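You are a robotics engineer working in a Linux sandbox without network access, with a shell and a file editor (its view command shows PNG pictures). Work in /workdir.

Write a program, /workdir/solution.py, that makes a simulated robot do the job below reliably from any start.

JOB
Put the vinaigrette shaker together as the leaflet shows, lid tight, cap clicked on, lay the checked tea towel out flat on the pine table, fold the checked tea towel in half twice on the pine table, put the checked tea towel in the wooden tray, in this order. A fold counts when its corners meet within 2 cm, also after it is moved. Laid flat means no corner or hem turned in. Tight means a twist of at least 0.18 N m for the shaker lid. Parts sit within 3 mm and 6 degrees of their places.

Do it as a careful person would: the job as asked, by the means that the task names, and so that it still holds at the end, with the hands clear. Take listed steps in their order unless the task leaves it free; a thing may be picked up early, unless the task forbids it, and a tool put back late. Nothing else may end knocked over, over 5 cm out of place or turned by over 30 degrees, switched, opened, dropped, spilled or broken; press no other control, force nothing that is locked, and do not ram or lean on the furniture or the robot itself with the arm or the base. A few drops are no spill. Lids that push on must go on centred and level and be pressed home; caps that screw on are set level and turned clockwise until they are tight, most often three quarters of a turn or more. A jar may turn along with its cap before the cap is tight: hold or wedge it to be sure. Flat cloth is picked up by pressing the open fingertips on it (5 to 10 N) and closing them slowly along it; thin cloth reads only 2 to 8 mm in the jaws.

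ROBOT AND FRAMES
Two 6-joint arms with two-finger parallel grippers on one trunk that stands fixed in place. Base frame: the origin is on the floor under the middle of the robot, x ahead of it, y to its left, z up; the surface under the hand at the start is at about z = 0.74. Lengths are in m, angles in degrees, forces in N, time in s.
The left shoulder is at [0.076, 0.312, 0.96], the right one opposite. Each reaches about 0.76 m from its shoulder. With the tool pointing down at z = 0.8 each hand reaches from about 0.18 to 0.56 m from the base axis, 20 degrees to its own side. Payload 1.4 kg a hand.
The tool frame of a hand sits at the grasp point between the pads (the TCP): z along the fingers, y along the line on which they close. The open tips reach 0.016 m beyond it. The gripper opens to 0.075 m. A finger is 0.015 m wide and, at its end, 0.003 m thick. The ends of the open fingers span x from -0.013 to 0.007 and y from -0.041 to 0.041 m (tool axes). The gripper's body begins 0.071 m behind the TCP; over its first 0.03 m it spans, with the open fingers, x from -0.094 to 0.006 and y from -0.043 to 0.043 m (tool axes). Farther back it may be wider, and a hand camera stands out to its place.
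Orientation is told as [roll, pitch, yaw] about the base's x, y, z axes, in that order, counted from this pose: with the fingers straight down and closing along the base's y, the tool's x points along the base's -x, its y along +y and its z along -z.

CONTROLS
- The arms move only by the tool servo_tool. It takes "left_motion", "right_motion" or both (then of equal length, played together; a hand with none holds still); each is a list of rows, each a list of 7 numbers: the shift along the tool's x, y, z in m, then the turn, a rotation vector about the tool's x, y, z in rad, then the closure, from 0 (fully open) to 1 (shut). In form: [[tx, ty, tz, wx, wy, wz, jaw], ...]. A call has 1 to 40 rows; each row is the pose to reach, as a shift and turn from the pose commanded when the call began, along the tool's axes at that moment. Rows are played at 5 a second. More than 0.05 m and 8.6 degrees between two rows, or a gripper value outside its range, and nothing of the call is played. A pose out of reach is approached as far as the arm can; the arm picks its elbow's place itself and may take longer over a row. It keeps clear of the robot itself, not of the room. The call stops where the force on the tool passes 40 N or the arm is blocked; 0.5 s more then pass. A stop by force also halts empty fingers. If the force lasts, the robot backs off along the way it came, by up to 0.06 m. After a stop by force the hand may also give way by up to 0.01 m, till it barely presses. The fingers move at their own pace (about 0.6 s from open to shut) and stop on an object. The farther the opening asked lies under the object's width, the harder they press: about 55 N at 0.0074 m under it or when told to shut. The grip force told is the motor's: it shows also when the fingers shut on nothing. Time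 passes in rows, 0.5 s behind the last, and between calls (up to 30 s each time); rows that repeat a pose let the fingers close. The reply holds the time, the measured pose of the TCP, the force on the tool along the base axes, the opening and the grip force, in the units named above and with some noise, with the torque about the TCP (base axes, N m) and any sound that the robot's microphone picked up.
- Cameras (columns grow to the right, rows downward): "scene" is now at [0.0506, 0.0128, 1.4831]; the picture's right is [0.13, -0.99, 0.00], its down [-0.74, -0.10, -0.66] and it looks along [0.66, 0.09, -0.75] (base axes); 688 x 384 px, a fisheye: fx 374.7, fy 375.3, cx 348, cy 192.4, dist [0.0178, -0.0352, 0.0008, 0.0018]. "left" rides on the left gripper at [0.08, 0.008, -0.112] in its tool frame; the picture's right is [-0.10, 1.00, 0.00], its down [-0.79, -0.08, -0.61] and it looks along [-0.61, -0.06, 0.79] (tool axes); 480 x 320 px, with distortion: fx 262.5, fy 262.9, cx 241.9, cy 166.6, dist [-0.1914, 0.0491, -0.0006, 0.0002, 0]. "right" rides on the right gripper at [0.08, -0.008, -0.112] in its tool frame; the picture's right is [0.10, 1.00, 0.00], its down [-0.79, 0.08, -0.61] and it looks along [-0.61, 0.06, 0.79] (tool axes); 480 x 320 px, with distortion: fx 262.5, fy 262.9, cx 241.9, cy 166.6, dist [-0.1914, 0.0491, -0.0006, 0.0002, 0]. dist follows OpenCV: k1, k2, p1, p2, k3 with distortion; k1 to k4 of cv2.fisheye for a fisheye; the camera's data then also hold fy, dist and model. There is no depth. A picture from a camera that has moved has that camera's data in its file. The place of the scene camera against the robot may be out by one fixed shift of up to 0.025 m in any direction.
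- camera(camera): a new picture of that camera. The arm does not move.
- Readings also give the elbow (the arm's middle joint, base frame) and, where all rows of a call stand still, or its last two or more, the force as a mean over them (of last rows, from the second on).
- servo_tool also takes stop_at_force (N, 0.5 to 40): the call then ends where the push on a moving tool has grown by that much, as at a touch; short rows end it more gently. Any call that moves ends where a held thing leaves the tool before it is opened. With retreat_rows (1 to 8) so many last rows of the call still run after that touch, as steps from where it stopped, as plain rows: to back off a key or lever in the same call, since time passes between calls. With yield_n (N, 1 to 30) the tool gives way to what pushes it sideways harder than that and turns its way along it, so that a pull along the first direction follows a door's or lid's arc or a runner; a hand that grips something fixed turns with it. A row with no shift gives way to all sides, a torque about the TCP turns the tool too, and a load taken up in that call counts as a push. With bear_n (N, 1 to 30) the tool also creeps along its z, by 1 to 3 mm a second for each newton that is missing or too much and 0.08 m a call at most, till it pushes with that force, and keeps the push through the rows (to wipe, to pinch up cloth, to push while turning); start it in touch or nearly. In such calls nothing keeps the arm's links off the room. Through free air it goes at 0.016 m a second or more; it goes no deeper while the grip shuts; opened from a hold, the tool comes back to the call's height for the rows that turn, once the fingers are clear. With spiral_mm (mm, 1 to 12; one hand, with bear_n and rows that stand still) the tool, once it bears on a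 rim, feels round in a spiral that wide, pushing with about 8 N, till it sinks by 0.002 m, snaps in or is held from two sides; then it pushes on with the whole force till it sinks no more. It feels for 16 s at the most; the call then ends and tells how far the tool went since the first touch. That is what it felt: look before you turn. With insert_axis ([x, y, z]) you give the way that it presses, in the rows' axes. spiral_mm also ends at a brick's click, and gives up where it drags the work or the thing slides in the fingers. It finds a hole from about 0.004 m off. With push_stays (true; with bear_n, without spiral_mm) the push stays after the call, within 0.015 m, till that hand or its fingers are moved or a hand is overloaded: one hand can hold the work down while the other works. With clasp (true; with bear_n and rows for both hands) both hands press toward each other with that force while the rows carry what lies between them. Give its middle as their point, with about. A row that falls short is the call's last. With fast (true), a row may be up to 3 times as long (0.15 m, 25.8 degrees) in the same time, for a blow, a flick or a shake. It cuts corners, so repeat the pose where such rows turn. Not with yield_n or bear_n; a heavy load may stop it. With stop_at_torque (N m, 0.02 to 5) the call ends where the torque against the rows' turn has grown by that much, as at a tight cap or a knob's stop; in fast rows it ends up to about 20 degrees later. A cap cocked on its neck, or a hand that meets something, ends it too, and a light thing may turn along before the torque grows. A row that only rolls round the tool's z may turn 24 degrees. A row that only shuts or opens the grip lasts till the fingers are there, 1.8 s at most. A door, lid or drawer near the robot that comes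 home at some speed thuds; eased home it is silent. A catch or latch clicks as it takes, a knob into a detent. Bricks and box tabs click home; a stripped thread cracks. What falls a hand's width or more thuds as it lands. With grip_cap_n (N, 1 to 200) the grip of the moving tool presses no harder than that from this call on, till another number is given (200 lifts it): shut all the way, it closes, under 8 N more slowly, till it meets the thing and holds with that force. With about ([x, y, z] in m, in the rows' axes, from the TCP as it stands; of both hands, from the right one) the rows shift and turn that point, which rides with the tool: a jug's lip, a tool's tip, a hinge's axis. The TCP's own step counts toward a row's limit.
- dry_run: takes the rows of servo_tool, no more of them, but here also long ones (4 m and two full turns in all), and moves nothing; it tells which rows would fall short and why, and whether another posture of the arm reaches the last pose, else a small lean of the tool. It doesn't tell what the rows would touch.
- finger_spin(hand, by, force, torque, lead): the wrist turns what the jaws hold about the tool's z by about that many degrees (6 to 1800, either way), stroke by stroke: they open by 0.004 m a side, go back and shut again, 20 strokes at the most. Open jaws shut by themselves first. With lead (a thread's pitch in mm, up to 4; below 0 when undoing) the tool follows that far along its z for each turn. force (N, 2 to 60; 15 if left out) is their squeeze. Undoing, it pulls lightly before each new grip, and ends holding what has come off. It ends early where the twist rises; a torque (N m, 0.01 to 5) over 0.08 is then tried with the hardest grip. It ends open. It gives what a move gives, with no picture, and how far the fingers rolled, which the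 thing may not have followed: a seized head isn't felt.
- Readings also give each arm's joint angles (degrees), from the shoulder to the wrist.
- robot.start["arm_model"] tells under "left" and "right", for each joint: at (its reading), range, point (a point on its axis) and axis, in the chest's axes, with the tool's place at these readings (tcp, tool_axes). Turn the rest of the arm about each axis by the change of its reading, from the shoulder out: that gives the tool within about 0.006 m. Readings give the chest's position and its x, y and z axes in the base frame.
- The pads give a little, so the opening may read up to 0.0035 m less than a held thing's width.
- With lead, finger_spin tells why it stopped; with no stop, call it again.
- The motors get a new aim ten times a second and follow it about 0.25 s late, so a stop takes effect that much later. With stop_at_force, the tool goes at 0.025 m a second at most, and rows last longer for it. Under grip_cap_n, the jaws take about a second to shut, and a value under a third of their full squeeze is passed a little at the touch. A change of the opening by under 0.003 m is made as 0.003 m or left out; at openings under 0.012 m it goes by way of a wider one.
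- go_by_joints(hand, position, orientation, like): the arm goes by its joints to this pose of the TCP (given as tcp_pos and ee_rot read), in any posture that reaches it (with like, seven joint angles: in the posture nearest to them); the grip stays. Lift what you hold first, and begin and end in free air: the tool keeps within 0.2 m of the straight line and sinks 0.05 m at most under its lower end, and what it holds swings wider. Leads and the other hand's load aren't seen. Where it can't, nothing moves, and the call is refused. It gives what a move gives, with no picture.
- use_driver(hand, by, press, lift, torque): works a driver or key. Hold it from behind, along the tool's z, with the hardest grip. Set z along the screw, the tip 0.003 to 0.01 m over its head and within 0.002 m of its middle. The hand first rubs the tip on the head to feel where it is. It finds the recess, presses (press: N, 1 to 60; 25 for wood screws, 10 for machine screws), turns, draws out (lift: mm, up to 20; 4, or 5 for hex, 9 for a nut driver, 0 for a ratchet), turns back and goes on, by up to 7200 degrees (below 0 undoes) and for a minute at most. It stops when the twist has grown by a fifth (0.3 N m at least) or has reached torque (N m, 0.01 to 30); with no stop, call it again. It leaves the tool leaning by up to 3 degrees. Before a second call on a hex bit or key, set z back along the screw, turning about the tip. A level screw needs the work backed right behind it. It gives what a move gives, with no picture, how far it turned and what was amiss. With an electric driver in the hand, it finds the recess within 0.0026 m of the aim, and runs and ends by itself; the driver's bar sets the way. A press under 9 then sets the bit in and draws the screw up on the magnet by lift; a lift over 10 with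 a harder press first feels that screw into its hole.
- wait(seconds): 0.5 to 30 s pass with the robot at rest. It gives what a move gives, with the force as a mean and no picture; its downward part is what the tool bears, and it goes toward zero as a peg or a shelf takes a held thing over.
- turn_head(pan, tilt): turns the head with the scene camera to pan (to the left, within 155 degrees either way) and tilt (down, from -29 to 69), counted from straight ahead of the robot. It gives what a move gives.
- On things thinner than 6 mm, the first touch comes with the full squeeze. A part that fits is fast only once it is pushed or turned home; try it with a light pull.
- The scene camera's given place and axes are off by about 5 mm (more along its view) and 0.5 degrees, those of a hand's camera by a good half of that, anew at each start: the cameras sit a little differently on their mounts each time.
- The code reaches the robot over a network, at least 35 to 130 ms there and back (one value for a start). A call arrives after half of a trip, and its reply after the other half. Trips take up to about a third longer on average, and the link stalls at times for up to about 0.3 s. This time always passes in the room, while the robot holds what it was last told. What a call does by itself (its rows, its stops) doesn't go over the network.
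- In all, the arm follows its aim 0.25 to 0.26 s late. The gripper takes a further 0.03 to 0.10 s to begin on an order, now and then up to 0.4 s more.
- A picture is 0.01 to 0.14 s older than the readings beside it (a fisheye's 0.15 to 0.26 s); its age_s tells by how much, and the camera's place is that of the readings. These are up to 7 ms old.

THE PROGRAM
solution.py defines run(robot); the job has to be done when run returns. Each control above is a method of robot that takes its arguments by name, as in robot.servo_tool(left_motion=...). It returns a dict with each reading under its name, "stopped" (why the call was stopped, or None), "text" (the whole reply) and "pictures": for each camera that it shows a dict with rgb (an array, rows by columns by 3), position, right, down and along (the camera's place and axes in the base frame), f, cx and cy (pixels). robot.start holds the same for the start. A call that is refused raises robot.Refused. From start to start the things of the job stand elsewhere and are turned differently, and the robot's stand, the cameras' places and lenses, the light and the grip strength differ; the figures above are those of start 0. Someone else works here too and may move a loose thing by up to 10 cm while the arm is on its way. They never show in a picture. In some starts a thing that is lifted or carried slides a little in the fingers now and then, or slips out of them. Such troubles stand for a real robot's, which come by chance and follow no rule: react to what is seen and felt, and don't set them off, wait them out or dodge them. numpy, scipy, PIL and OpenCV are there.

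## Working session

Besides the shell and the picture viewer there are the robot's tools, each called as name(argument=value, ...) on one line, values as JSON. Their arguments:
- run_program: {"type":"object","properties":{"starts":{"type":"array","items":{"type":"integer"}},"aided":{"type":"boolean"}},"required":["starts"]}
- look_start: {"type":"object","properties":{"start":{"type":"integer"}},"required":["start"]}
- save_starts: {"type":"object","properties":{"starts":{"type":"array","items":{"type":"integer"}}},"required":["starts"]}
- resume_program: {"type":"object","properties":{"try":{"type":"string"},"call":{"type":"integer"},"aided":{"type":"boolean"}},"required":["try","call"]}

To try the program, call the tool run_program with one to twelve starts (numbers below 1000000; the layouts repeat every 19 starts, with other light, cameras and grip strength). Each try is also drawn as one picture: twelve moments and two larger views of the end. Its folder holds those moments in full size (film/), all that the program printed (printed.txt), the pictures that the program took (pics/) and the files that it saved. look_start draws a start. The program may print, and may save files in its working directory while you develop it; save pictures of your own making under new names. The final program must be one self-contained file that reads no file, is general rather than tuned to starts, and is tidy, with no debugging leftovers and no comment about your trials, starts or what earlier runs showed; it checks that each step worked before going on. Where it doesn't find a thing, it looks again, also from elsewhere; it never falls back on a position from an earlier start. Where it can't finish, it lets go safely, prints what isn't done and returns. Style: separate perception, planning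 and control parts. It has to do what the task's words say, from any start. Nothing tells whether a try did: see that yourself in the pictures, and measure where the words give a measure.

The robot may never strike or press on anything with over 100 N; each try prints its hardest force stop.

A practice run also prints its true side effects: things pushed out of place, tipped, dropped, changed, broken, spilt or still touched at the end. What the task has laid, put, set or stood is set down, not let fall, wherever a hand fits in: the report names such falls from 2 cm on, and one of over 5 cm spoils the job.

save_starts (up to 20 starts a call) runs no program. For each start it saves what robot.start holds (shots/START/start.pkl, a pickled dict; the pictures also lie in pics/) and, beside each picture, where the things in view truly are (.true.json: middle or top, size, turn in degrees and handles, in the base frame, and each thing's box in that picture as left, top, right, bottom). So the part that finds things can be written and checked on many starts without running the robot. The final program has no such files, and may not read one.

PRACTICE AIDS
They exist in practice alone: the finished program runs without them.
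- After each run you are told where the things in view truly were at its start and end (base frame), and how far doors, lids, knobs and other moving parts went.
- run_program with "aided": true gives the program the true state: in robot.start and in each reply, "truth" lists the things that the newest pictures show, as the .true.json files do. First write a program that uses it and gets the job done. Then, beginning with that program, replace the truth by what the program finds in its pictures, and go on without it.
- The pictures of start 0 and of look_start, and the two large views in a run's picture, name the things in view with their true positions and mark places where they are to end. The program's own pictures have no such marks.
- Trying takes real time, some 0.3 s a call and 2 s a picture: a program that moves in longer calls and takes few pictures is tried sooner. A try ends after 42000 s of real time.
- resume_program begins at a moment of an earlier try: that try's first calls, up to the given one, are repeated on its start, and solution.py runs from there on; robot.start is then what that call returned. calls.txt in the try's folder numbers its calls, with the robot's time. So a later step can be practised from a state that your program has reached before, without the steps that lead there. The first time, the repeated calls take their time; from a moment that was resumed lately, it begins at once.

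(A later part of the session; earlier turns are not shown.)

View /workdir/view/a.png

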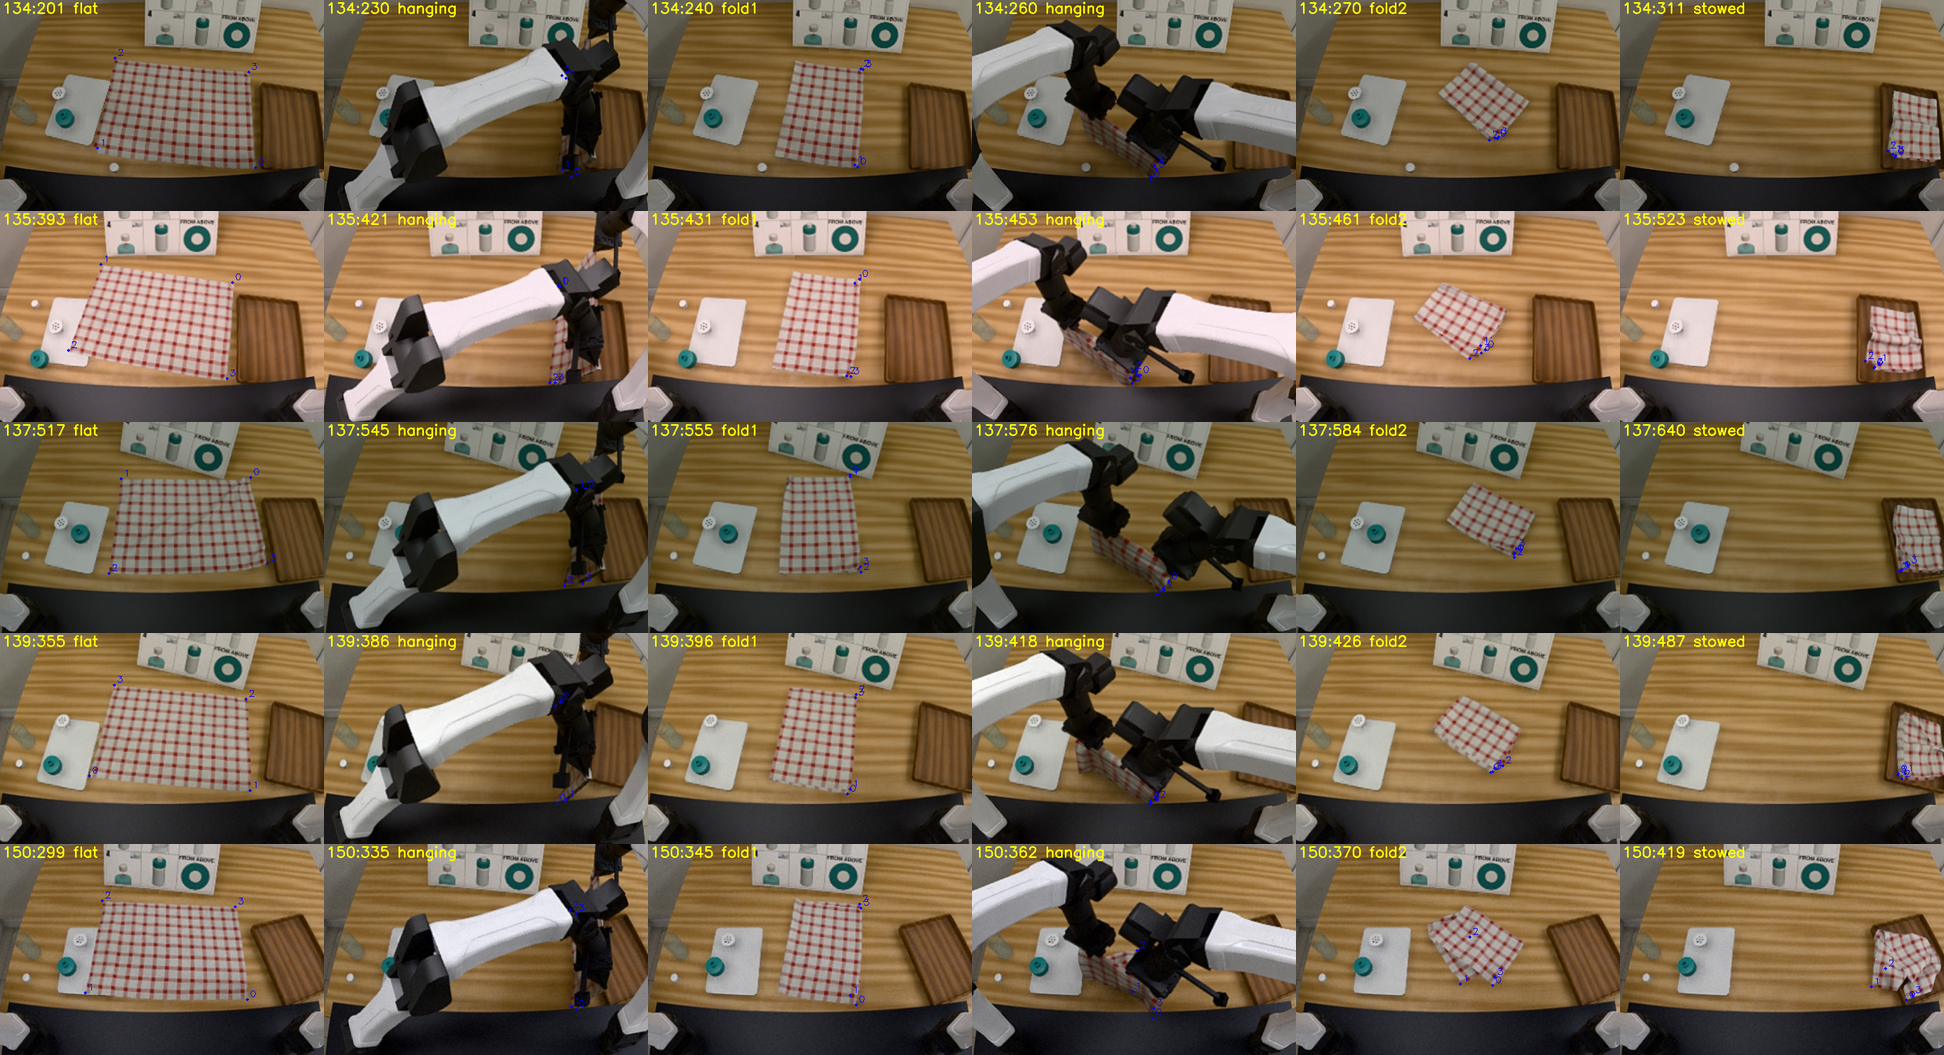

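```bash
cd /workdir/dev; cat > a2.py <<'E'
"""per-corner movement during F2's gather"""
from env import *
import glob
for d in sorted(g for p in sys.argv[1:] for g in glob.glob(f'/workdir/runs/{p}*')):
    r=d.split('/')[-1]
    if 'held2' not in open(d+'/trace.txt').read(): continue
    L=load_log(r)
    def cs(n): 
        v=[v for v in L['views'] if v.call<=n and 'checked tea towel' in v.truth][-1]; return np.array(v.truth['checked tea towel']['own_corners'])
    for i,l in enumerate(L['lines']):
        if 'held2' in l:
            n=int(l[1:l.index(']')]); m=[int(x[1:x.index(']')]) for x in L['lines'][:i] if '] ridge left' in x][-1]
            a,b=cs(m),cs(n)
            print(r,n,'before',mm(a-a.mean(0)*(1,1,0)-(0,0,TABLE)),'\n    moved',mm(b-a))
            c0=L.get('call0',0)
            for k in range(m,n):
                name,arg,rep=L['calls'][k-c0]
                if name=='servo_tool':
                    R=Rotation.from_euler('xyz',rep['right_ee_rot'],degrees=True).as_matrix()@np.diag([-1,1,-1]); tip=np.array(rep['right_tcp_pos'])+R@TIPS
                    if 'right_motion' in arg: print('     ',k+1,round(rep['time'],1),mm(tip-a.mean(0)*(1,1,0)-(0,0,TABLE)),rep['right_force'],rep['right_opening'],rep['right_grip_force'],rep['stopped'])
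E
python3 a2.py 108; grep -l "grip_cap" *.py | tr '\n' ' '; sed -n 1,275p src/40_control.py
```

```text
108_start134 256 before [[-177, 24, 18], [-169, 30, 11], [176, -24, 1], [172, -31, 1]] 
    moved [[33, -5, -1], [28, -3, 1], [-24, 5, 0], [-33, 6, 2]]
      244 545.0 [-5, 11, 14] [0.0, -0.3, 1.0] 0.0688 0.1 None
      245 547.8 [-7, 15, 13] [-0.4, -0.1, 2.5] 0.0688 0.0 None
      246 550.5 [-7, 8, 12] [0.6, -0.8, 0.2] 0.0688 0.0 None
      247 553.3 [-7, 8, 14] [0.0, -0.2, 1.4] 0.0688 0.1 None
      248 556.0 [-5, 6, 14] [0.3, 0.4, 1.4] 0.0688 0.1 None
      249 558.5 [-7, 8, 4] [-0.3, -1.5, 7.9] 0.0688 0.1 None
      250 560.4 [-7, 8, 3] [0.7, -0.8, 15.2] 0.0688 0.1 None
      253 573.2 [-8, 9, 2] [-0.7, -1.6, 16.6] 0.0072 6.1 None
      254 574.5 [-9, 9, 5] [2.4, 1.1, -0.1] 0.0035 57.3 None
108_start135 449 before [[176, -37, 6], [163, -18, 1], [-169, 34, 1], [-171, 22, 1]] 
    moved [[-25, 7, 0], [-22, 7, 0], [21, -15, 0], [36, -13, 2]]
      435 1011.0 [5, 14, 18] [0.4, -1.5, 0.5] 0.0691 0.1 None
      438 1018.8 [4, 14, 5] [1.1, -0.8, 5.5] 0.0691 0.0 None
      439 1020.2 [4, 14, 4] [0.0, -0.2, 9.5] 0.0689 0.0 None
      441 1023.0 [4, 14, 4] [-1.4, -1.0, 9.7] 0.0689 0.0 None
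      442 1024.4 [4, 13, 3] [0.1, -1.2, 9.7] 0.0689 0.1 None
      443 1025.9 [5, 12, 3] [-1.4, -1.5, 10.3] 0.0689 0.0 None
      444 1027.3 [5, 12, 3] [-0.6, -2.1, 10.1] 0.0689 0.0 None
      445 1028.7 [5, 12, 3] [-2.4, -0.2, 8.8] 0.0691 0.0 None
      446 1031.7 [9, 14, 3] [-0.7, -0.4, 9.9] 0.0034 50.6 None
      447 1033.1 [12, 16, 11] [2.9, 0.2, -1.1] 0.0034 51.2 None
108_start137 572 before [[174, 1, 14], [173, 0, 5], [-180, -3, 1], [-168, 2, 19]] 
    moved [[-31, 1, -1], [-26, 3, 0], [41, -6, 0], [41, -2, -2]]
      559 1256.5 [4, 7, 23] [0.2, 0.4, 0.9] 0.0716 0.1 None
      563 1266.5 [5, 7, 8] [-0.3, 0.4, 0.7] 0.0716 0.0 None
      564 1267.9 [2, 7, 5] [-0.5, 0.6, 6.9] 0.0688 0.1 None
      565 1269.3 [2, 6, 3] [1.1, 0.1, 13.7] 0.0688 0.0 None
      566 1270.6 [1, 6, 3] [2.1, 0.2, 17.1] 0.0688 0.1 None
      567 1272.0 [1, 6, 3] [-0.5, -0.4, 17.4] 0.0688 0.1 None
      568 1273.3 [1, 6, 2] [-2.8, -0.4, 17.7] 0.0688 0.1 None
      569 1277.3 [3, 7, 2] [-1.2, 0.7, 17.1] 0.0047 31.4 None
      570 1278.7 [8, 10, 14] [3.1, 1.8, -0.6] 0.004 52.1 None
108_start139 414 before [[-181, 32, 2], [-166, 23, 2], [179, -28, 5], [168, -26, 1]] 
    moved [[29, -3, -1], [32, -1, -1], [-51, -2, -1], [-15, 7, 0]]
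      400 956.6 [8, 13, 17] [0.7, 0.0, 0.9] 0.0558 0.1 None
      401 959.4 [7, 16, 13] [0.1, 0.7, 0.7] 0.0558 0.1 None
      402 962.2 [6, 17, 16] [-0.2, -1.3, 2.2] 0.0558 0.1 None
      405 969.6 [5, 16, 3] [-0.3, -0.6, 4.4] 0.0558 0.0 None
      406 971.0 [5, 16, 3] [1.3, -0.4, 11.1] 0.0558 0.0 None
      408 973.7 [5, 15, 2] [-1.0, -1.5, 10.5] 0.0558 0.0 None
      409 975.1 [5, 15, 2] [-1.9, -2.3, 11.3] 0.0558 0.1 None
      410 978.0 [4, 16, 3] [0.1, 1.5, 5.4] 0.0131 4.7 stopped in row 6 (right hand): the held thing left the tool; the commanded pose is now the measured one
      411 980.0 [6, 27, 4] [-1.4, -1.4, 2.3] 0.0045 10.7 None
      412 981.4 [10, 36, 20] [-0.3, 0.1, -1.0] 0.0043 10.7 None
108_start150 358 before [[-185, 20, 3], [-155, 35, 1], [180, -26, 4], [161, -28, 6]] 
    moved [[17, -3, -1], [18, -2, 0], [-21, 7, -3], [-23, 6, -3]]
      349 807.7 [-8, -2, 15] [0.6, -0.1, 2.2] 0.0557 0.2 None
      350 809.5 [-9, -1, 2] [-0.2, -0.4, 4.5] 0.0557 0.1 None
      351 810.9 [-9, -1, 1] [1.1, -0.5, 11.6] 0.0557 0.1 None
      352 812.3 [-9, -1, 1] [-1.6, -3.0, 11.4] 0.0557 0.1 None
      353 813.7 [-9, -1, 1] [-1.8, -1.9, 10.6] 0.0557 0.0 None
      354 815.1 [-9, -1, 1] [-1.7, -1.8, 11.5] 0.0557 0.0 None
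      355 818.7 [-10, -1, 1] [-2.9, -2.0, 10.2] 0.009 48.4 None
      356 819.9 [-12, -1, 8] [1.5, 0.3, -1.9] 0.0088 47.0 None
x3.py x4.py xg.py xh.py xi.py xk.py xl.py xm.py xp.py xs.py xt.py xu.py xv.py 

# ======================================================================================
# Control
# ======================================================================================

class Arm:
    """One arm: its calibration, its last reading, and the aim that its servo holds."""

    def __init__(self, name, start):
        self.name = name
        self.side = 1 if name == "left" else -1
        self.chain = Chain(self.side)
        self.errors = np.zeros(9)
        self.read(start)
        self.rated_mount = self.chain.forward(self.q).inverse().then(camera_pose(start["pictures"][name]))
        self.mount = self.rated_mount
        self.aim, self.goal = self.q.copy(), self.q.copy()
        self.course = np.zeros(6)
        self.trim = np.zeros((2, 6))
        self.unsure = np.ones(6, bool)
        self.gap = self.opening
        self.load = np.zeros(3)

    def read(self, reply):
        axes = Rotation.from_euler("xyz", reply[self.name + "_ee_rot"], degrees=True).as_matrix()
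        self.q = self.chain.inverse(Pose(vec(reply[self.name + "_tcp_pos"]), axes @ FINGERS_DOWN))
        self.force = vec(reply.get(self.name + "_mean force", reply[self.name + "_force"]))
        self.torque = vec(reply[self.name + "_torque"])
        self.opening = reply[self.name + "_opening"]

    @property
    def pose(self):
        return self.chain.true_pose(self.q, self.errors)

    @property
    def target(self):
        """The pose that the arm was last sent to."""
        return self.chain.true_pose(self.goal, self.errors)

    def joints_for(self, pose):
        return self.chain.reading_for(pose, self.errors)

    def margin(self, pose):
        return self.chain.margin(self.joints_for(pose))

    def outward(self, point):
        """The bearing of a point from this arm's base."""
        return bearing(point - self.chain.base)

    def lead(self, q, course):
        """What the aim has to be ahead by for joints that move the way of `course`."""
        trim = np.where(course > 0, self.trim[0], self.trim[1])
        return course * self.chain.play(q) + abs(course) * trim

    def learn(self, run_in):
        """After a move through free air, takes in how far the joints really trailed."""
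        moved = (run_in * self.course > 0.5) & (abs(self.course) > 0.99)
        miss = np.where(moved, self.aim - self.q - self.lead(self.q, self.course), 0)
        astray = self.unsure | (abs(miss) > 1)
        self.aim = self.aim - np.where(astray, miss, 0)
        for row, way in enumerate((self.course > 0, self.course < 0)):
            self.trim[row] = np.clip(self.trim[row] + np.where(way & ~astray, 0.7 * miss, 0), -1, 1)
        self.unsure &= ~moved

    def check_aim(self):
        """Long moves magnify small errors. Where the joints trail by more than friction explains, the aim is set right."""
        aim = self.q + self.lead(self.q, self.course) + self.chain.deflection(self.q, self.load)
        if abs(self.aim - aim).max() > 3 and norm(self.force + self.load) < 5:
            trace("aim", self.name, (self.aim - aim).round(1))  #DBG
            self.aim = aim
            self.unsure[:] = True

    def lose_aim(self):
        """The robot has set a new aim by itself: it is guessed from the force on the tool."""
        self.aim = self.q + self.chain.deflection(self.q, -self.force * (norm(self.force) > 4))
        self.goal = self.q.copy()
        self.course, self.load = np.zeros(6), np.zeros(3)
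        self.unsure[:] = True


@dataclass
class Step:
    """One row for one arm: joint angles, the opening, and the force that the tool pushes with."""
    q: np.ndarray
    gap: float
    push: np.ndarray


class Rig:
    """Moves the arms to true poses and takes pictures with true camera poses."""

    ROW_SHIFT, ROW_TURN = 0.048, 8.3

    def __init__(self, robot):
        self.robot = robot
        self.left, self.right = self.arms = Arm("left", robot.start), Arm("right", robot.start)
        self.scene_error = np.zeros(6)
        self.sounds = []
        RIG[0] = self  #DBG

    def other(self, arm):
        return self.left if arm is self.right else self.right

    def call(self, name, **arguments):
        reply = getattr(self.robot, name)(**arguments)
        for arm in self.arms:
            arm.read(reply)
        self.sounds += [line for line in reply["text"].splitlines() if line.startswith("heard")]
        return reply

    def look(self, arm=None):
        """A picture by this arm's camera, or by the scene camera."""
        name = arm.name if arm else "scene"
        picture = self.robot.camera(camera=name)["pictures"][name]
        if arm is None:
            return View(picture, corrected(camera_pose(picture), self.scene_error))
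        arm.q = arm.chain.inverse(camera_pose(picture).then(arm.rated_mount.inverse()))
        return View(picture, arm.pose.then(arm.mount), arm.q, arm.pose)

    def play(self, tracks, hold=2, free=True, **options):
        """Plays tracks of equal length, {arm: [Step]}. Tells whether a stop asked for in `options` came."""
        rows = {arm: self._rows(arm, steps + steps[-1:] * hold) for arm, steps in tracks.items()}
        rows = self._refined(rows)
        count = len(next(iter(rows.values()))) - 1
        for first in range(0, count, 40):
            batch = {arm: track[first:first + 41] for arm, track in rows.items()}
            motions = {arm.name + "_motion": self._relative(arm, track) for arm, track in batch.items()}
            for arm, track in batch.items():
                arm.aim, arm.course, step = track[-1]
                arm.goal, arm.gap, arm.load = step.q, step.gap, step.push
            if self._servo(list(batch), motions, options):
                return True
            for arm, track in batch.items():
                if free:
                    arm.check_aim()
                if "bear_n" in options:
                    arm.lose_aim()
                elif free and hold and first + 40 >= count and not arm.load.any() and norm(arm.force) < 4:
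                    arm.learn(arm.goal - track[max(len(track) - hold - 5, 0)][2].q)
        return False

    def _servo(self, arms, motions, options):
        reply = self.call("servo_tool", **motions, **options)
        stopped = reply["stopped"]
        if stopped or "out of reach" in reply["text"]:
            for arm in arms:
                arm.lose_aim()
        if max(map(float, re.findall(r"short by ([\d.]+) m", reply["text"])), default=0) > 0.012:
            raise Trouble("the arm fell short of its way")
        if stopped and "left the tool" in stopped:
            raise Dropped(stopped)
        if stopped and not {"stop_at_force", "stop_at_torque"} & set(options):
            raise Trouble(f"the arm was stopped: {stopped}")
        return bool(stopped)

    @staticmethod
    def _rows(arm, steps):
        """The aims that make the soft, sticky joints pass through the steps."""
        rows, course, last = [(arm.aim, arm.course, Step(arm.goal, arm.gap, arm.load))], arm.course, arm.goal
        for step in steps:
            course = np.clip(course + (step.q - last) / 0.06, -1, 1)
            last = step.q
            aim = step.q + arm.lead(step.q, course) + arm.chain.deflection(step.q, step.push)
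            rows.append((np.clip(aim, Chain.LOW + 0.5, Chain.HIGH - 0.5), course, step))
        return rows

    def _refined(self, rows):
        """Splits rows that are longer than the servo takes."""
        parts = 1
        for arm, track in rows.items():
            poses = [arm.chain.forward(row[0]) for row in track]
            sizes = [max(norm(b.p - a.p) / self.ROW_SHIFT, norm(rotvec_of(a.R.T @ b.R)) / self.ROW_TURN)
                     for a, b in zip(poses, poses[1:])]
            parts = np.maximum(parts, np.ceil(sizes)).astype(int)
        return {arm: track[:1] + [(a[0] + (b[0] - a[0]) * k / n, b[1], b[2])
                                  for a, b, n in zip(track, track[1:], parts) for k in range(1, n + 1)]
                for arm, track in rows.items()}

    def _relative(self, arm, track):
        origin = arm.chain.forward(track[0][0]).inverse()
        rows = []
        for aim, _, step in track[1:]:
            pose = origin.then(arm.chain.forward(aim))
            closure = min(max(1 - step.gap / WIDEST, 0), 1)
            rows.append(vec(pose.p, np.radians(rotvec_of(pose.R)), closure).tolist())
        return rows

    def follow(self, routes, pace=0.03, gap=None, push=None, least=1, **options):
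        """Takes the arms together along {arm: [Pose]}, by their joints from pose to pose."""
        knots = {}
        for arm, poses in routes.items():
            joints = [arm.joints_for(pose) for pose in poses]
            if min(arm.chain.margin(q) for q in joints) < 0:
                raise Trouble(f"a pose is out of the {arm.name} arm's reach")
            knots[arm] = np.array([arm.goal] + joints)
        lengths = np.max([[self._length(arm, a, b, pace) for a, b in zip(q, q[1:])]
                          for arm, q in knots.items()], axis=0)
        marks = np.r_[0, np.cumsum(lengths + 1e-6)]
        count = max(least, math.ceil(marks[-1]) + (marks[-1] > 2))
        shares = np.arange(1, count + 1) / count
        places = marks[-1] * (shares - 0.06 * np.sin(2 * np.pi * shares))
        tracks = {}
        for arm, q in knots.items():
            joints = np.array([np.interp(places, marks, column) for column in q.T]).T
            end_gap = arm.gap if gap is None else gap
            end_push = np.zeros(3) if push is None else push[arm]
            tracks[arm] = [Step(row, arm.gap + (end_gap - arm.gap) * share, arm.load + (end_push - arm.load) * share)
                           for row, share in zip(joints, shares)]
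        return self.play(tracks, **options)

    @staticmethod
    def _length(arm, a, b, pace):
        """The number of rows that the way between two postures takes."""
        poses = [arm.chain.forward(a + (b - a) * share) for share in (0, 0.5, 1)]
        return sum(max(norm(v.p - u.p) / pace, norm(rotvec_of(u.R.T @ v.R)) / 5.8) for u, v in zip(poses, poses[1:]))

    def straight(self, goals, **options):
        """Takes the tools together in straight lines to {arm: Pose}."""
        count = max(math.ceil(max(norm(pose.p - arm.target.p) / 0.02, norm(rotvec_of(arm.target.R.T @ pose.R)) / 8))
                    for arm, pose in goals.items()) or 1
        return self.follow({arm: [arm.target.toward(pose, k / count) for k in range(1, count + 1)]
                            for arm, pose in goals.items()}, **options)

    def settle(self, goals, within=0.001, tries=6, way=-UP):
        """Works off what friction has left between the tools and {arm: Pose}, across `way`.

        Tiny moves stick and slip, so the joints back off and ease in again, from the side that
        suits a further move along `way`.
        """
        for attempt in range(tries + 1):
            tracks = {}
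            for arm, pose in goals.items():
                wanted, error = arm.joints_for(pose), pose.p - arm.pose.p
                if norm(error - 0.7 * way * (error @ way)) > within * (1 + attempt / 8) or abs(wanted - arm.q).max() > 1:
                    run_in = wanted - arm.joints_for(pose.shifted(-0.008 * way))
                    run_in = np.where(run_in < -0.1, -1, 1) * np.clip(abs(run_in), 0.8, 2)
                    tracks[arm] = [Step(wanted - run_in * share, arm.gap, np.zeros(3))
                                   for share in (1.0, 1.1, 1.1, 1.1, 1.03, 0.55, 0.22, 0.07, 0)]
            trace("settle", [round(1000 * norm((pose.p - arm.pose.p)[:2]), 1) for arm, pose in goals.items()], level=2)  #DBG
            if not tracks or attempt == tries:
                break
            self.play(tracks)

    def nudge(self, goals):
        """Moves the aims of pressing tools a little, by just as much as takes their targets to {arm: Pose}."""
        motions = {}
        for arm, pose in goals.items():
            change = arm.joints_for(pose) - arm.goal
            track = [(arm.aim + change * share, arm.course, Step(arm.goal, arm.gap, arm.load)) for share in (0, 1, 1, 1, 1)]
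            arm.aim, arm.goal = arm.aim + change, arm.goal + change
            motions[arm.name + "_motion"] = self._relative(arm, track)
        self._servo(list(goals), motions, {})

    def grip(self, arms, gap, rows=1, hold=2, **options):
        """Sets the opening while the arms keep their aims."""
        motions = {}
        for arm in arms:
            gaps = np.linspace(arm.gap, gap, rows + 1)[1:].tolist() + [gap] * hold
            motions[arm.name + "_motion"] = [[0.0] * 6 + [min(max(1 - g / WIDEST, 0), 1)] for g in gaps]
            arm.gap = gap
        self._servo(arms, motions, options)

    def relax(self, *arms):
        """Stops pushing, where the tools are."""
        self.follow({arm: [arm.pose] for arm in arms}, least=3, free=False)

    def travel(self, arm, pose, height=OVERHEAD, **options):
        """Goes up, over everything at this height, and down to a pose; short ways stay as low as their ends."""
        if norm((pose.p - arm.target.p)[:2]) < 0.02:
            height = max(pose.p[2], arm.target.p[2])
        if arm.target.p[2] < height - 0.02:
            top = overhead(arm, arm.target, height)
            self.straight({arm: top}, hold=0)
        self.follow({arm: [overhead(arm, pose, height), pose]}, **options)
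```

```bash
cd /workdir/dev; cat v9.py | head -20; cat > a3.py <<'E'
"""collect shown / laid views of a batch into a small pickle"""
from env import *
import glob,pickle
out=[]
for d in sorted(glob.glob(f'/workdir/runs/{sys.argv[1]}_*')):
    r=d.split('/')[-1]; L=load_log(r)
    st=next(iter(L['states'].values())); arms,err,(layout,*_)=unplain(pickle.loads(st[1]))
    for i,l in enumerate(L['lines']):
        w=l.split()
        if len(w)>1 and w[1] in ('shown','laid','trailed','fold1','fold2'):
            n=int(w[0][1:-1]); v=[v for v in L['views'] if v.fisheye and v.call<=n][-1]
            rep=[c[2] for c in L['calls'][:n] if 'left_tcp_pos' in c[2]][-1]
            for a in arms: a.read(rep)
            nxt=[]
            for x in L['lines'][i+1:]:
                nxt.append(x)
                if x.split()[1:2] in (['laid'],['shown']): break
            v.__dict__.pop('_smooth',None)
            out.append(dict(run=r,call=n,word=w[1],line=l,view=v,layout=layout,tips=[a.pose.to_base(TIPS) for a in arms],nxt=nxt))
pickle.dump(plain(out),open(f'/tmp/shown{sys.argv[1]}.pkl','wb')); print(len(out))
E
python3 a3.py 108; cat > a4.py <<'E'
from env import *
import pickle
D=[d for d in unplain(pickle.load(open('/tmp/shown108.pkl','rb'))) if d['word']=='shown' and norm(np.subtract(*d['tips']))>0.5]
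ims=[]
for d in D:
    v=d['view']; cloth=Cloth(v,d['layout']); held=dict(zip('LR',d['tips']))
    im=cv2.resize(v.rgb,None,fx=2,fy=2,interpolation=cv2.INTER_CUBIC); txt=''
    for corner,(arm,oth) in itertools.product(cloth.corners,itertools.permutations(held)):
        if abs(corner.angle-92)<23 and 0.39<norm(corner.tip-held[oth])<0.48 and 0.2<norm(corner.tip-held[arm])<0.36:
            w=cloth.run_to(corner); u=unit((held[oth]-corner.tip)[:2]); o=w.points-corner.tip[:2]
            near=abs(cross2(u,o))<0.04; ext=(o@u)[near].max(initial=0); txt+=f' {arm}{len(o)}/{ext*100:.0f}'
            for p in v.project(np.c_[w.points,np.full(len(o),TABLE)]): cv2.circle(im,tuple((p*2+.5).astype(int)),2,(0,255,0) if arm=='L' else (0,0,255),-1)
    c=v.project(np.mean(d['tips'],0)[None]*(0,1,0)+(0.41,0,TABLE))[0].astype(int)*2
    im=im[max(c[1]-190,0):c[1]+150,c[0]-270:c[0]+270].copy()
    res=d['nxt'][-1].split(); res=res[4] if res[1]=='laid' and any('] hang' in x for x in d['nxt']) else '-'
    cv2.putText(im,f"{d['run'][9:]}:{d['call']}{txt} >{res}",(4,24),0,0.8,(255,255,0),2); ims.append(im)
print(len(ims)); show(ims[:48],7,0.52)
E
python3 a4.py
```

```text
from env import *
import sys
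def mark(v):
    im=np.ascontiguousarray(v.rgb).copy(); t=v.truth.get('checked tea towel')
    for k,c in enumerate(t['own_corners'] if t else []):
        p=v.project(np.array(c)).astype(int); cv2.circle(im,tuple(map(int,p)),2,(0,0,255),-1); cv2.putText(im,str(k),(int(p[0])+4,int(p[1])-4),0,0.45,(0,0,255),1)
    return im
if __name__=='__main__':
    ims=[]
    for a in sys.argv[1].split(','):
        r,lo,hi=a.split(':'); L=load_log(r); vs=[v for v in L['views'] if int(lo)<=v.call<=int(hi) and (not v.fisheye or len(sys.argv)>4)]; print([v.call for v in vs])
        ims+=[mark(v)[50:370,150:630] if v.fisheye else mark(v) for v in vs]
    show(ims,int(sys.argv[2]),float(sys.argv[3]))
262
46
```

View /workdir/view/a.png

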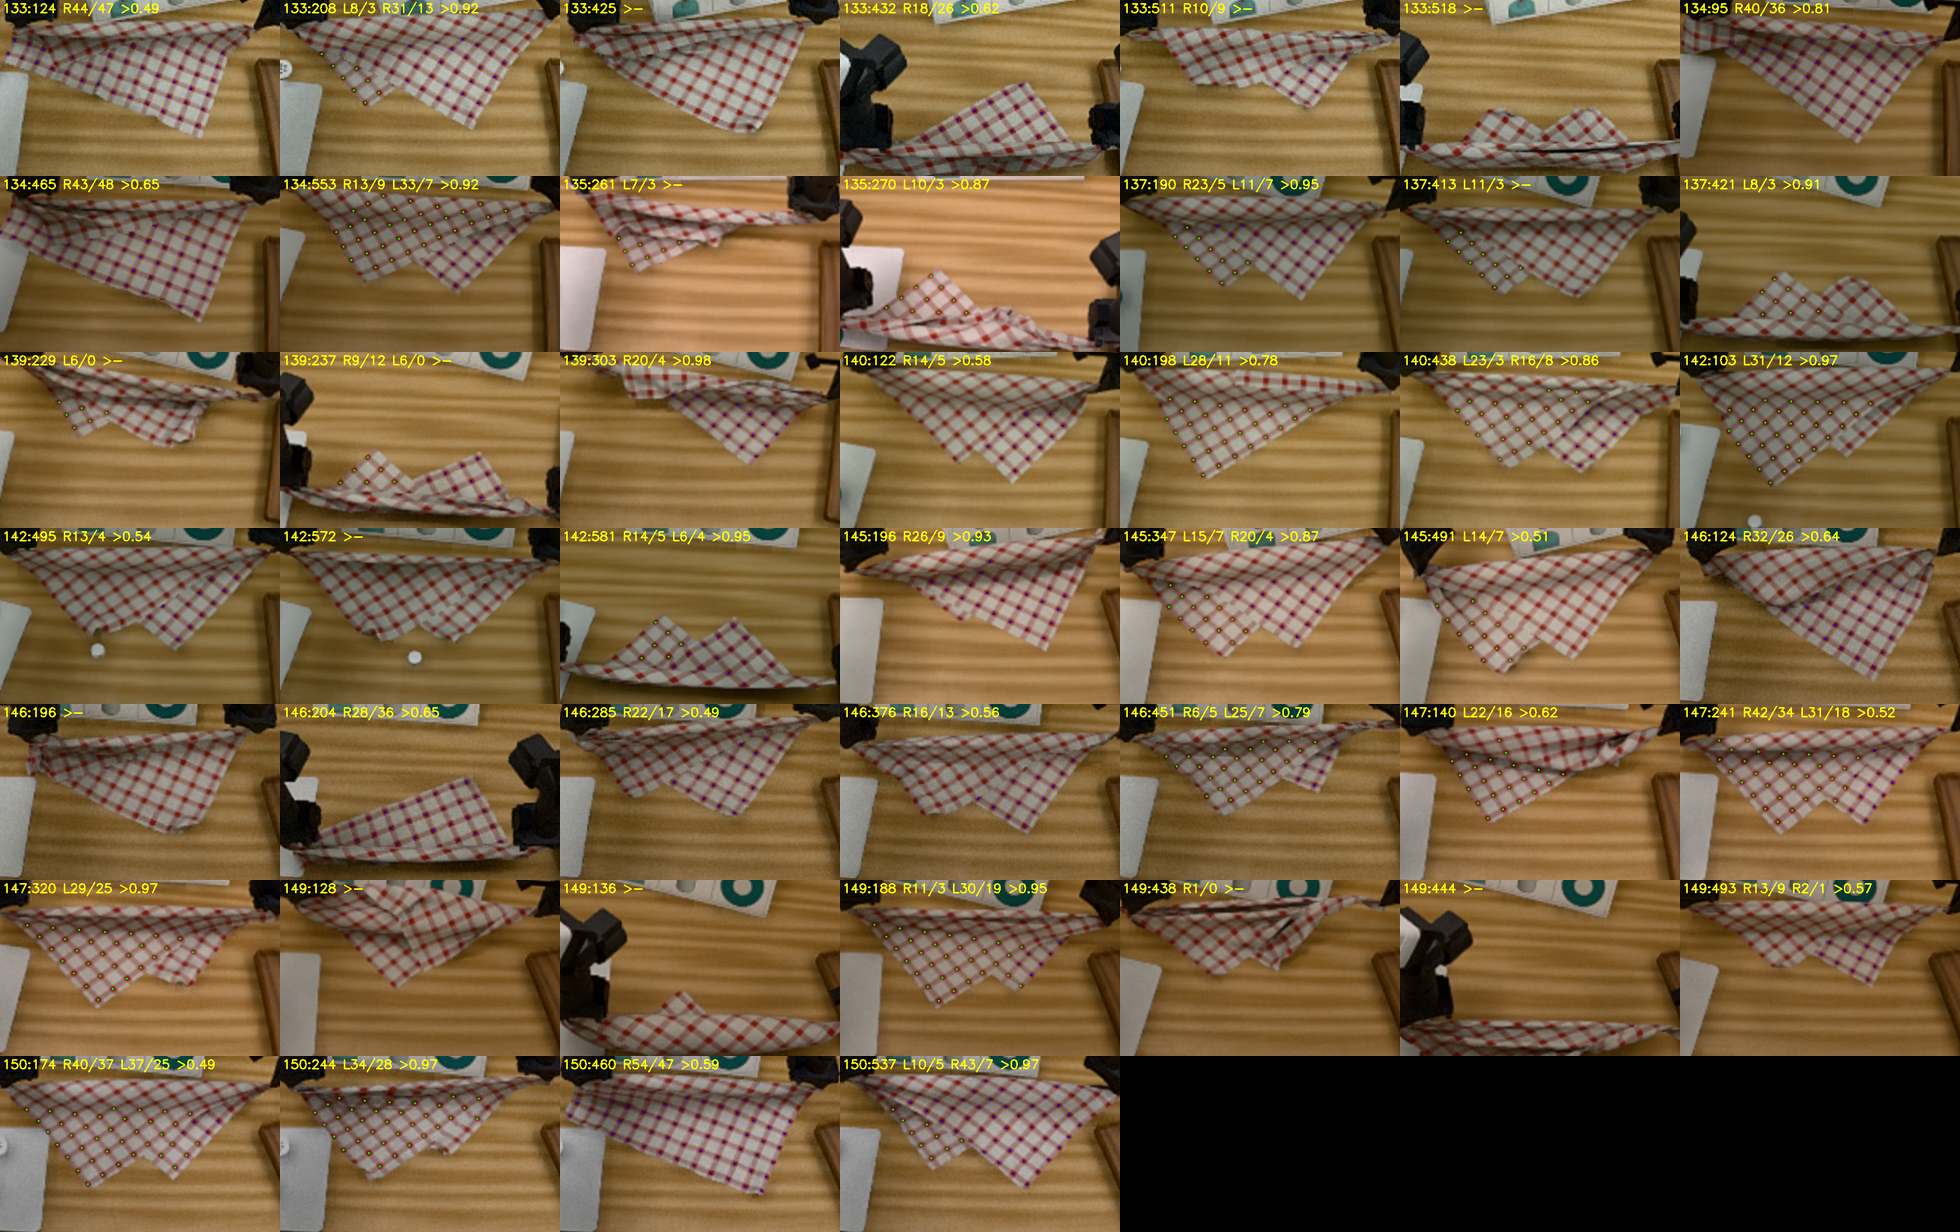

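```bash
cd /workdir/dev; for a in 133:87:124 134:422:465 146:161:196 150:420:460 134:60:95; do IFS=: read s lo hi <<< $a; echo == $s; awk -v lo=$lo -v hi=$hi '{n=substr($1,2)+0} n>=lo&&n<=hi' ../runs/108_start$s/trace.txt | grep -E "\] (corner|pinched|trailed|stretched|  ) " | cut -c1-220 | sed 's/, / /g'; done
cat > a5.py <<'E'
from env import *
import pickle
D=[d for d in unplain(pickle.load(open('/tmp/shown108.pkl','rb'))) if d['word']=='shown' and norm(np.subtract(*d['tips']))>0.5]
for d in D:
    v=d['view']; cloth=Cloth(v,d['layout']); l,r=d['tips']; side=int(d['line'].split()[2])
    if side<0: continue
    u=unit((l-r)[:2]); n=np.array([-u[1],u[0]]); mid=(l+r)[:2]/2
    P=(cloth.checks-mid)@np.array([u,n]).T; out=[]
    for hi in (0.04,0.08):
        Q=P[(abs(P[:,0])<0.13)&(P[:,1]<hi)]
        pr=cKDTree(Q).query_pairs(0.052,output_type='ndarray') if len(Q) else np.zeros((0,2),int); st=Q[pr[:,1]]-Q[pr[:,0]]
        st=st[(abs(st[:,0])>0.015)&(abs(st[:,0])<0.043)&(abs(st[:,1])>0.008)]
        a,b=(abs(st[np.sign(st.prod(1))==s,0]) for s in (1,-1)); out.append(f'{len(a)},{len(b)} {np.median(a)*1000:.0f}/{np.median(b)*1000:.0f}')
    res=d['nxt'][-1].split(); res=res[4] if res[1]=='laid' and any('] hang' in x for x in d['nxt']) else '-'
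    print(d['run'][9:],d['call'],out,[' '.join(x.split()[2:6:3]) for x in d['nxt'] if '] third' in x],res)
E
python3 a5.py 2>/dev/null
```

```text
== 133
[89] corner right 180 False (84 [-3 12 0] {3: [-3 -13 1]})
[96] pinched [('right' 0.0026 42 24 'holds c3 at [ 8.  0. -7.]')]
[100] trailed (array([ 0.402 -0.118  0.74 ]) 111 {1: [5 1 1]})
[102] corner left 111 False (112 [4 -10 0] {1: [1 11 1]})
[111] pinched [('left' 0.0018 -120 42 'holds c1 at [ 28.  15. -11.]')]
[122] stretched 0.3869 0.5469 0.5266 3.015 open 0.14 top 1.103 [ 0.232 -0.172  0.799] [0.228 0.217 0.949] [0.237 0.097 0.948] [ 0.23  -0.352  1.079]
== 134
[424] corner right 94 True (95 [-4 -1 0] {0: [5 1 1]})
[431] pinched [('right' 0.0022 29 9 'holds c0 at [-15. -10.  -3.]')]
[435] trailed (array([ 0.44  -0.122  0.74 ]) 180 {2: [31 3 18]})
[438] trailed (array([ 0.442 -0.1    0.74 ]) 180 {2: [33 2 5]})
[441] trailed (array([ 0.434 -0.1    0.74 ]) 180 {2: [44 9 1]})
[443] corner left 180 False (180 [-17 -8 0] {})
[452] pinched [('left' 0.0022 -85 25 'holds c2 at [45. 41. -9.]')]
[463] stretched 0.3895 0.5495 0.5272 3.788 open 0.12 top 1.112 [ 0.21  -0.31   1.093] [0.235 0.155 0.963] [0.268 0.291 0.961] [ 0.224 -0.15   0.82 ]
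== 146
[163] corner right 79 False (76 [2 1 0] {0: [-3 0 9]})
[169] pinched [('right' 0.003 67 1 'holds c0 at [ -6. -16.   1.]')]
[173] trailed (array([ 0.361 -0.109  0.74 ]) 92 {})
[175] corner left 92 False (100 [-4 -5 0] {})
[183] pinched [('left' 0.003 -53 18 'holds c1 at [ 20. -75. -21.]')]
[194] stretched 0.3585 0.5185 0.5097 3.04 open 0.15 top 1.112 [ 0.22  -0.241  1.097] [0.243 0.237 0.965] [0.182 0.296 1.01 ] [ 0.255 -0.074  0.837]
== 150
[428] corner right 89 True (94 [-5 -3 0] {1: [-1 3 1]})
[438] pinched [('right' 0.0018 -57 7 'holds c1 at [-4. 14.  7.]')]
[442] trailed (array([ 0.333 -0.039  0.74 ]) 77 {})
[444] corner left 77 False (82 [-3 -3 0] {})
[451] pinched [('left' 0.0093 -56 3 'holds c3 at [ 43. -30.  -3.]')]
[458] stretched 0.4645 0.5445 0.533 4.355 open 0.15 top 1.122 [0.234 0.151 0.999] [ 0.218 -0.309  1.103] [ 0.238 -0.156  0.819] [0.217 0.275 0.962]
== 134
[63] corner right 180 False (96 [-2 6 0] {3: [5 -2 1]})
[70] pinched [('right' 0.0019 29 8 'holds c3 at [18.  2. 15.]')]
[74] trailed (array([ 0.286 -0.066  0.74 ]) 105 {})
[76] corner left 105 False (113 [0 -2 0] {})
[84] pinched [('left' 0.0022 -69 0 'holds c1 at [73. -5. -5.]')]
[93] stretched 0.4468 0.5668 0.5508 3.353 open 0.17 top 1.11 [ 0.203 -0.115  0.825] [0.271 0.293 0.999] [0.267 0.095 0.958] [ 0.188 -0.31   1.105]
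133 124 ['5,6 28/34', '9,11 21/35'] ['right 44'] 0.49
133 208 ['11,15 26/37', '16,19 26/35'] ['left 8', 'right 31'] 0.92
133 425 ['6,4 26/35', '11,10 22/34'] [] -
133 511 ['8,5 40/18', '16,9 37/18'] ['right 10'] -
134 95 ['5,9 21/39', '10,15 22/36'] ['right 40'] 0.81
134 465 ['7,6 37/35', '10,11 26/36'] ['right 43'] 0.65
134 553 ['11,10 36/24', '15,14 35/23'] ['right 13', 'left 33'] 0.92
135 261 ['6,3 36/22', '7,3 35/22'] ['left 7'] -
137 190 ['5,6 28/37', '10,12 26/30'] ['right 23', 'left 11'] 0.95
137 413 ['5,5 26/30', '11,11 25/30'] ['left 11'] -
139 229 ['5,7 20/35', '11,13 19/35'] ['left 6'] -
139 303 ['6,6 27/32', '8,9 26/33'] ['right 20'] 0.98
140 122 ['5,6 30/31', '11,10 26/30'] ['right 14'] 0.58
140 198 ['4,2 29/20', '9,6 31/25'] ['left 28'] 0.78
140 438 ['6,6 35/27', '15,13 30/28'] ['left 23', 'right 16'] 0.86
142 103 ['13,12 34/29', '18,17 32/29'] ['left 31'] 0.97
142 495 ['8,4 36/27', '13,9 34/24'] ['right 13'] 0.54
142 572 ['8,6 31/27', '14,13 32/26'] [] -
145 196 ['7,9 26/33', '14,15 25/32'] ['right 26'] 0.93
145 347 ['8,9 30/37', '15,16 30/30'] ['left 15', 'right 20'] 0.87
145 491 ['11,10 29/33', '15,14 28/31'] ['left 14'] 0.51
146 124 ['11,12 37/27', '15,16 33/29'] ['right 32'] 0.64
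146 196 ['2,2 29/33', '6,7 18/35'] [] -
146 285 ['11,8 32/23', '16,12 32/24'] ['right 22'] 0.49
146 376 ['14,11 33/27', '17,15 33/26'] ['right 16'] 0.56
146 451 ['9,7 32/27', '15,11 31/26'] ['right 6', 'left 25'] 0.79
147 140 ['4,4 38/20', '9,8 33/22'] ['left 22'] 0.62
147 241 ['5,4 35/22', '9,8 33/23'] ['right 42', 'left 31'] 0.52
147 320 ['13,10 33/23', '17,15 32/24'] ['left 29'] 0.97
149 128 ['6,6 41/27', '10,8 40/26'] [] -
149 188 ['15,11 33/22', '22,17 33/23'] ['right 11', 'left 30'] 0.95
149 438 ['5,6 32/24', '9,9 31/25'] ['right 0.6'] -
149 493 ['6,10 30/25', '13,16 29/26'] ['right 13', 'right 1.2'] 0.57
150 174 ['13,12 37/24', '19,17 34/24'] ['right 40', 'left 37'] 0.49
150 244 ['7,7 32/24', '13,13 32/24'] ['left 34'] 0.97
150 460 ['5,11 23/37', '10,17 18/36'] ['right 54'] 0.59
150 537 ['13,16 26/35', '18,21 26/34'] ['left 10', 'right 43'] 0.97
```

```bash
cd /workdir/dev; cat > a6.py <<'E'
"""when do board and tray move"""
from env import *
import glob
for d in sorted(g for p in sys.argv[1:] for g in glob.glob(f'/workdir/runs/{p}*')):
    r=d.split('/')[-1]; L=load_log(r,False); last={}; out=[]
    for k,(name,arg,rep) in enumerate(L['calls']):
        for t in rep.get('truth') or []:
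            if any(w in t['name'] for w in ('board','tray','leaflet')):
                c=vec(t['centre'][:2],t.get('yaw',0)/1000)
                if t['name'] in last and norm(c-last[t['name']][1])>0.0035:
                    k0=last[t['name']][0]; ws=[x.split()[1] for x in L['lines'] if x[0]=='[' and k0-1<=int(x[1:x.index(']')])<=k+1 and x.split()[1] in ('patted','pinched','landed','hang','shown','trailed','down','hangs','slid','in','pressed','TROUBLE')]
                    out.append(f"{t['name'].split()[-1]}{k0}-{k}{mm(c-last[t['name']][1])}{'/'.join(dict.fromkeys(ws))}")
                if name=='camera' or t['name'] not in last or norm(c-last[t['name']][1])>0.0035: last[t['name']]=(k,c)
    print(r,' '.join(out).replace(', ',','))
E
python3 a6.py 108; cat > a7.py <<'E'
from env import *
import pickle
D=[d for d in unplain(pickle.load(open('/tmp/shown108.pkl','rb'))) if d['word']=='laid' and float(d['line'].split()[4])>=0.95]
ims=[]
for d in D:
    v=d['view']; cloth=Cloth(v,d['layout']); S=Sheet(cloth,0)
    g=Grid((0.17,0.64),(-0.36,0.33),0.0012); im=np.dstack([v.from_above(v.rgb[...,k].astype(np.float32),g) for k in range(3)]); im=np.clip(im*200/np.percentile(im,97),0,255).astype(np.uint8)
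    for p in g.cells(cloth.contour[::4]): cv2.circle(im,tuple(p[::-1].round().astype(int)),0,(0,0,255),-1)
    c=np.array(v.truth['checked tea towel']['own_corners'])
    for p in g.cells(c): cv2.circle(im,tuple(p[::-1].round().astype(int)),3,(0,255,0),1)
    im=np.ascontiguousarray(im[::-1,::-1]); sd=np.array([.495,.35,.495,.35])-norm(c-np.roll(c,-1,0))
    cv2.putText(im,f"{d['run'][9:]}:{d['call']} {d['line'].split()[4]} d{sd.max()*1000:.0f} r{S.raggedness()*1000:.0f}",(4,24),0,0.8,(0,0,0),2); ims.append(im)
print(len(ims)); show(ims[:36],6,0.58)
E
python3 a7.py
```

```text
38Traceback (most recent call last):
  File "/workdir/dev/a6.py", line 9, in <module>
    c=vec(t['centre'][:2],t.get('yaw',0)/1000)
          ~^^^^^^^^^^
KeyError: 'centre'
```

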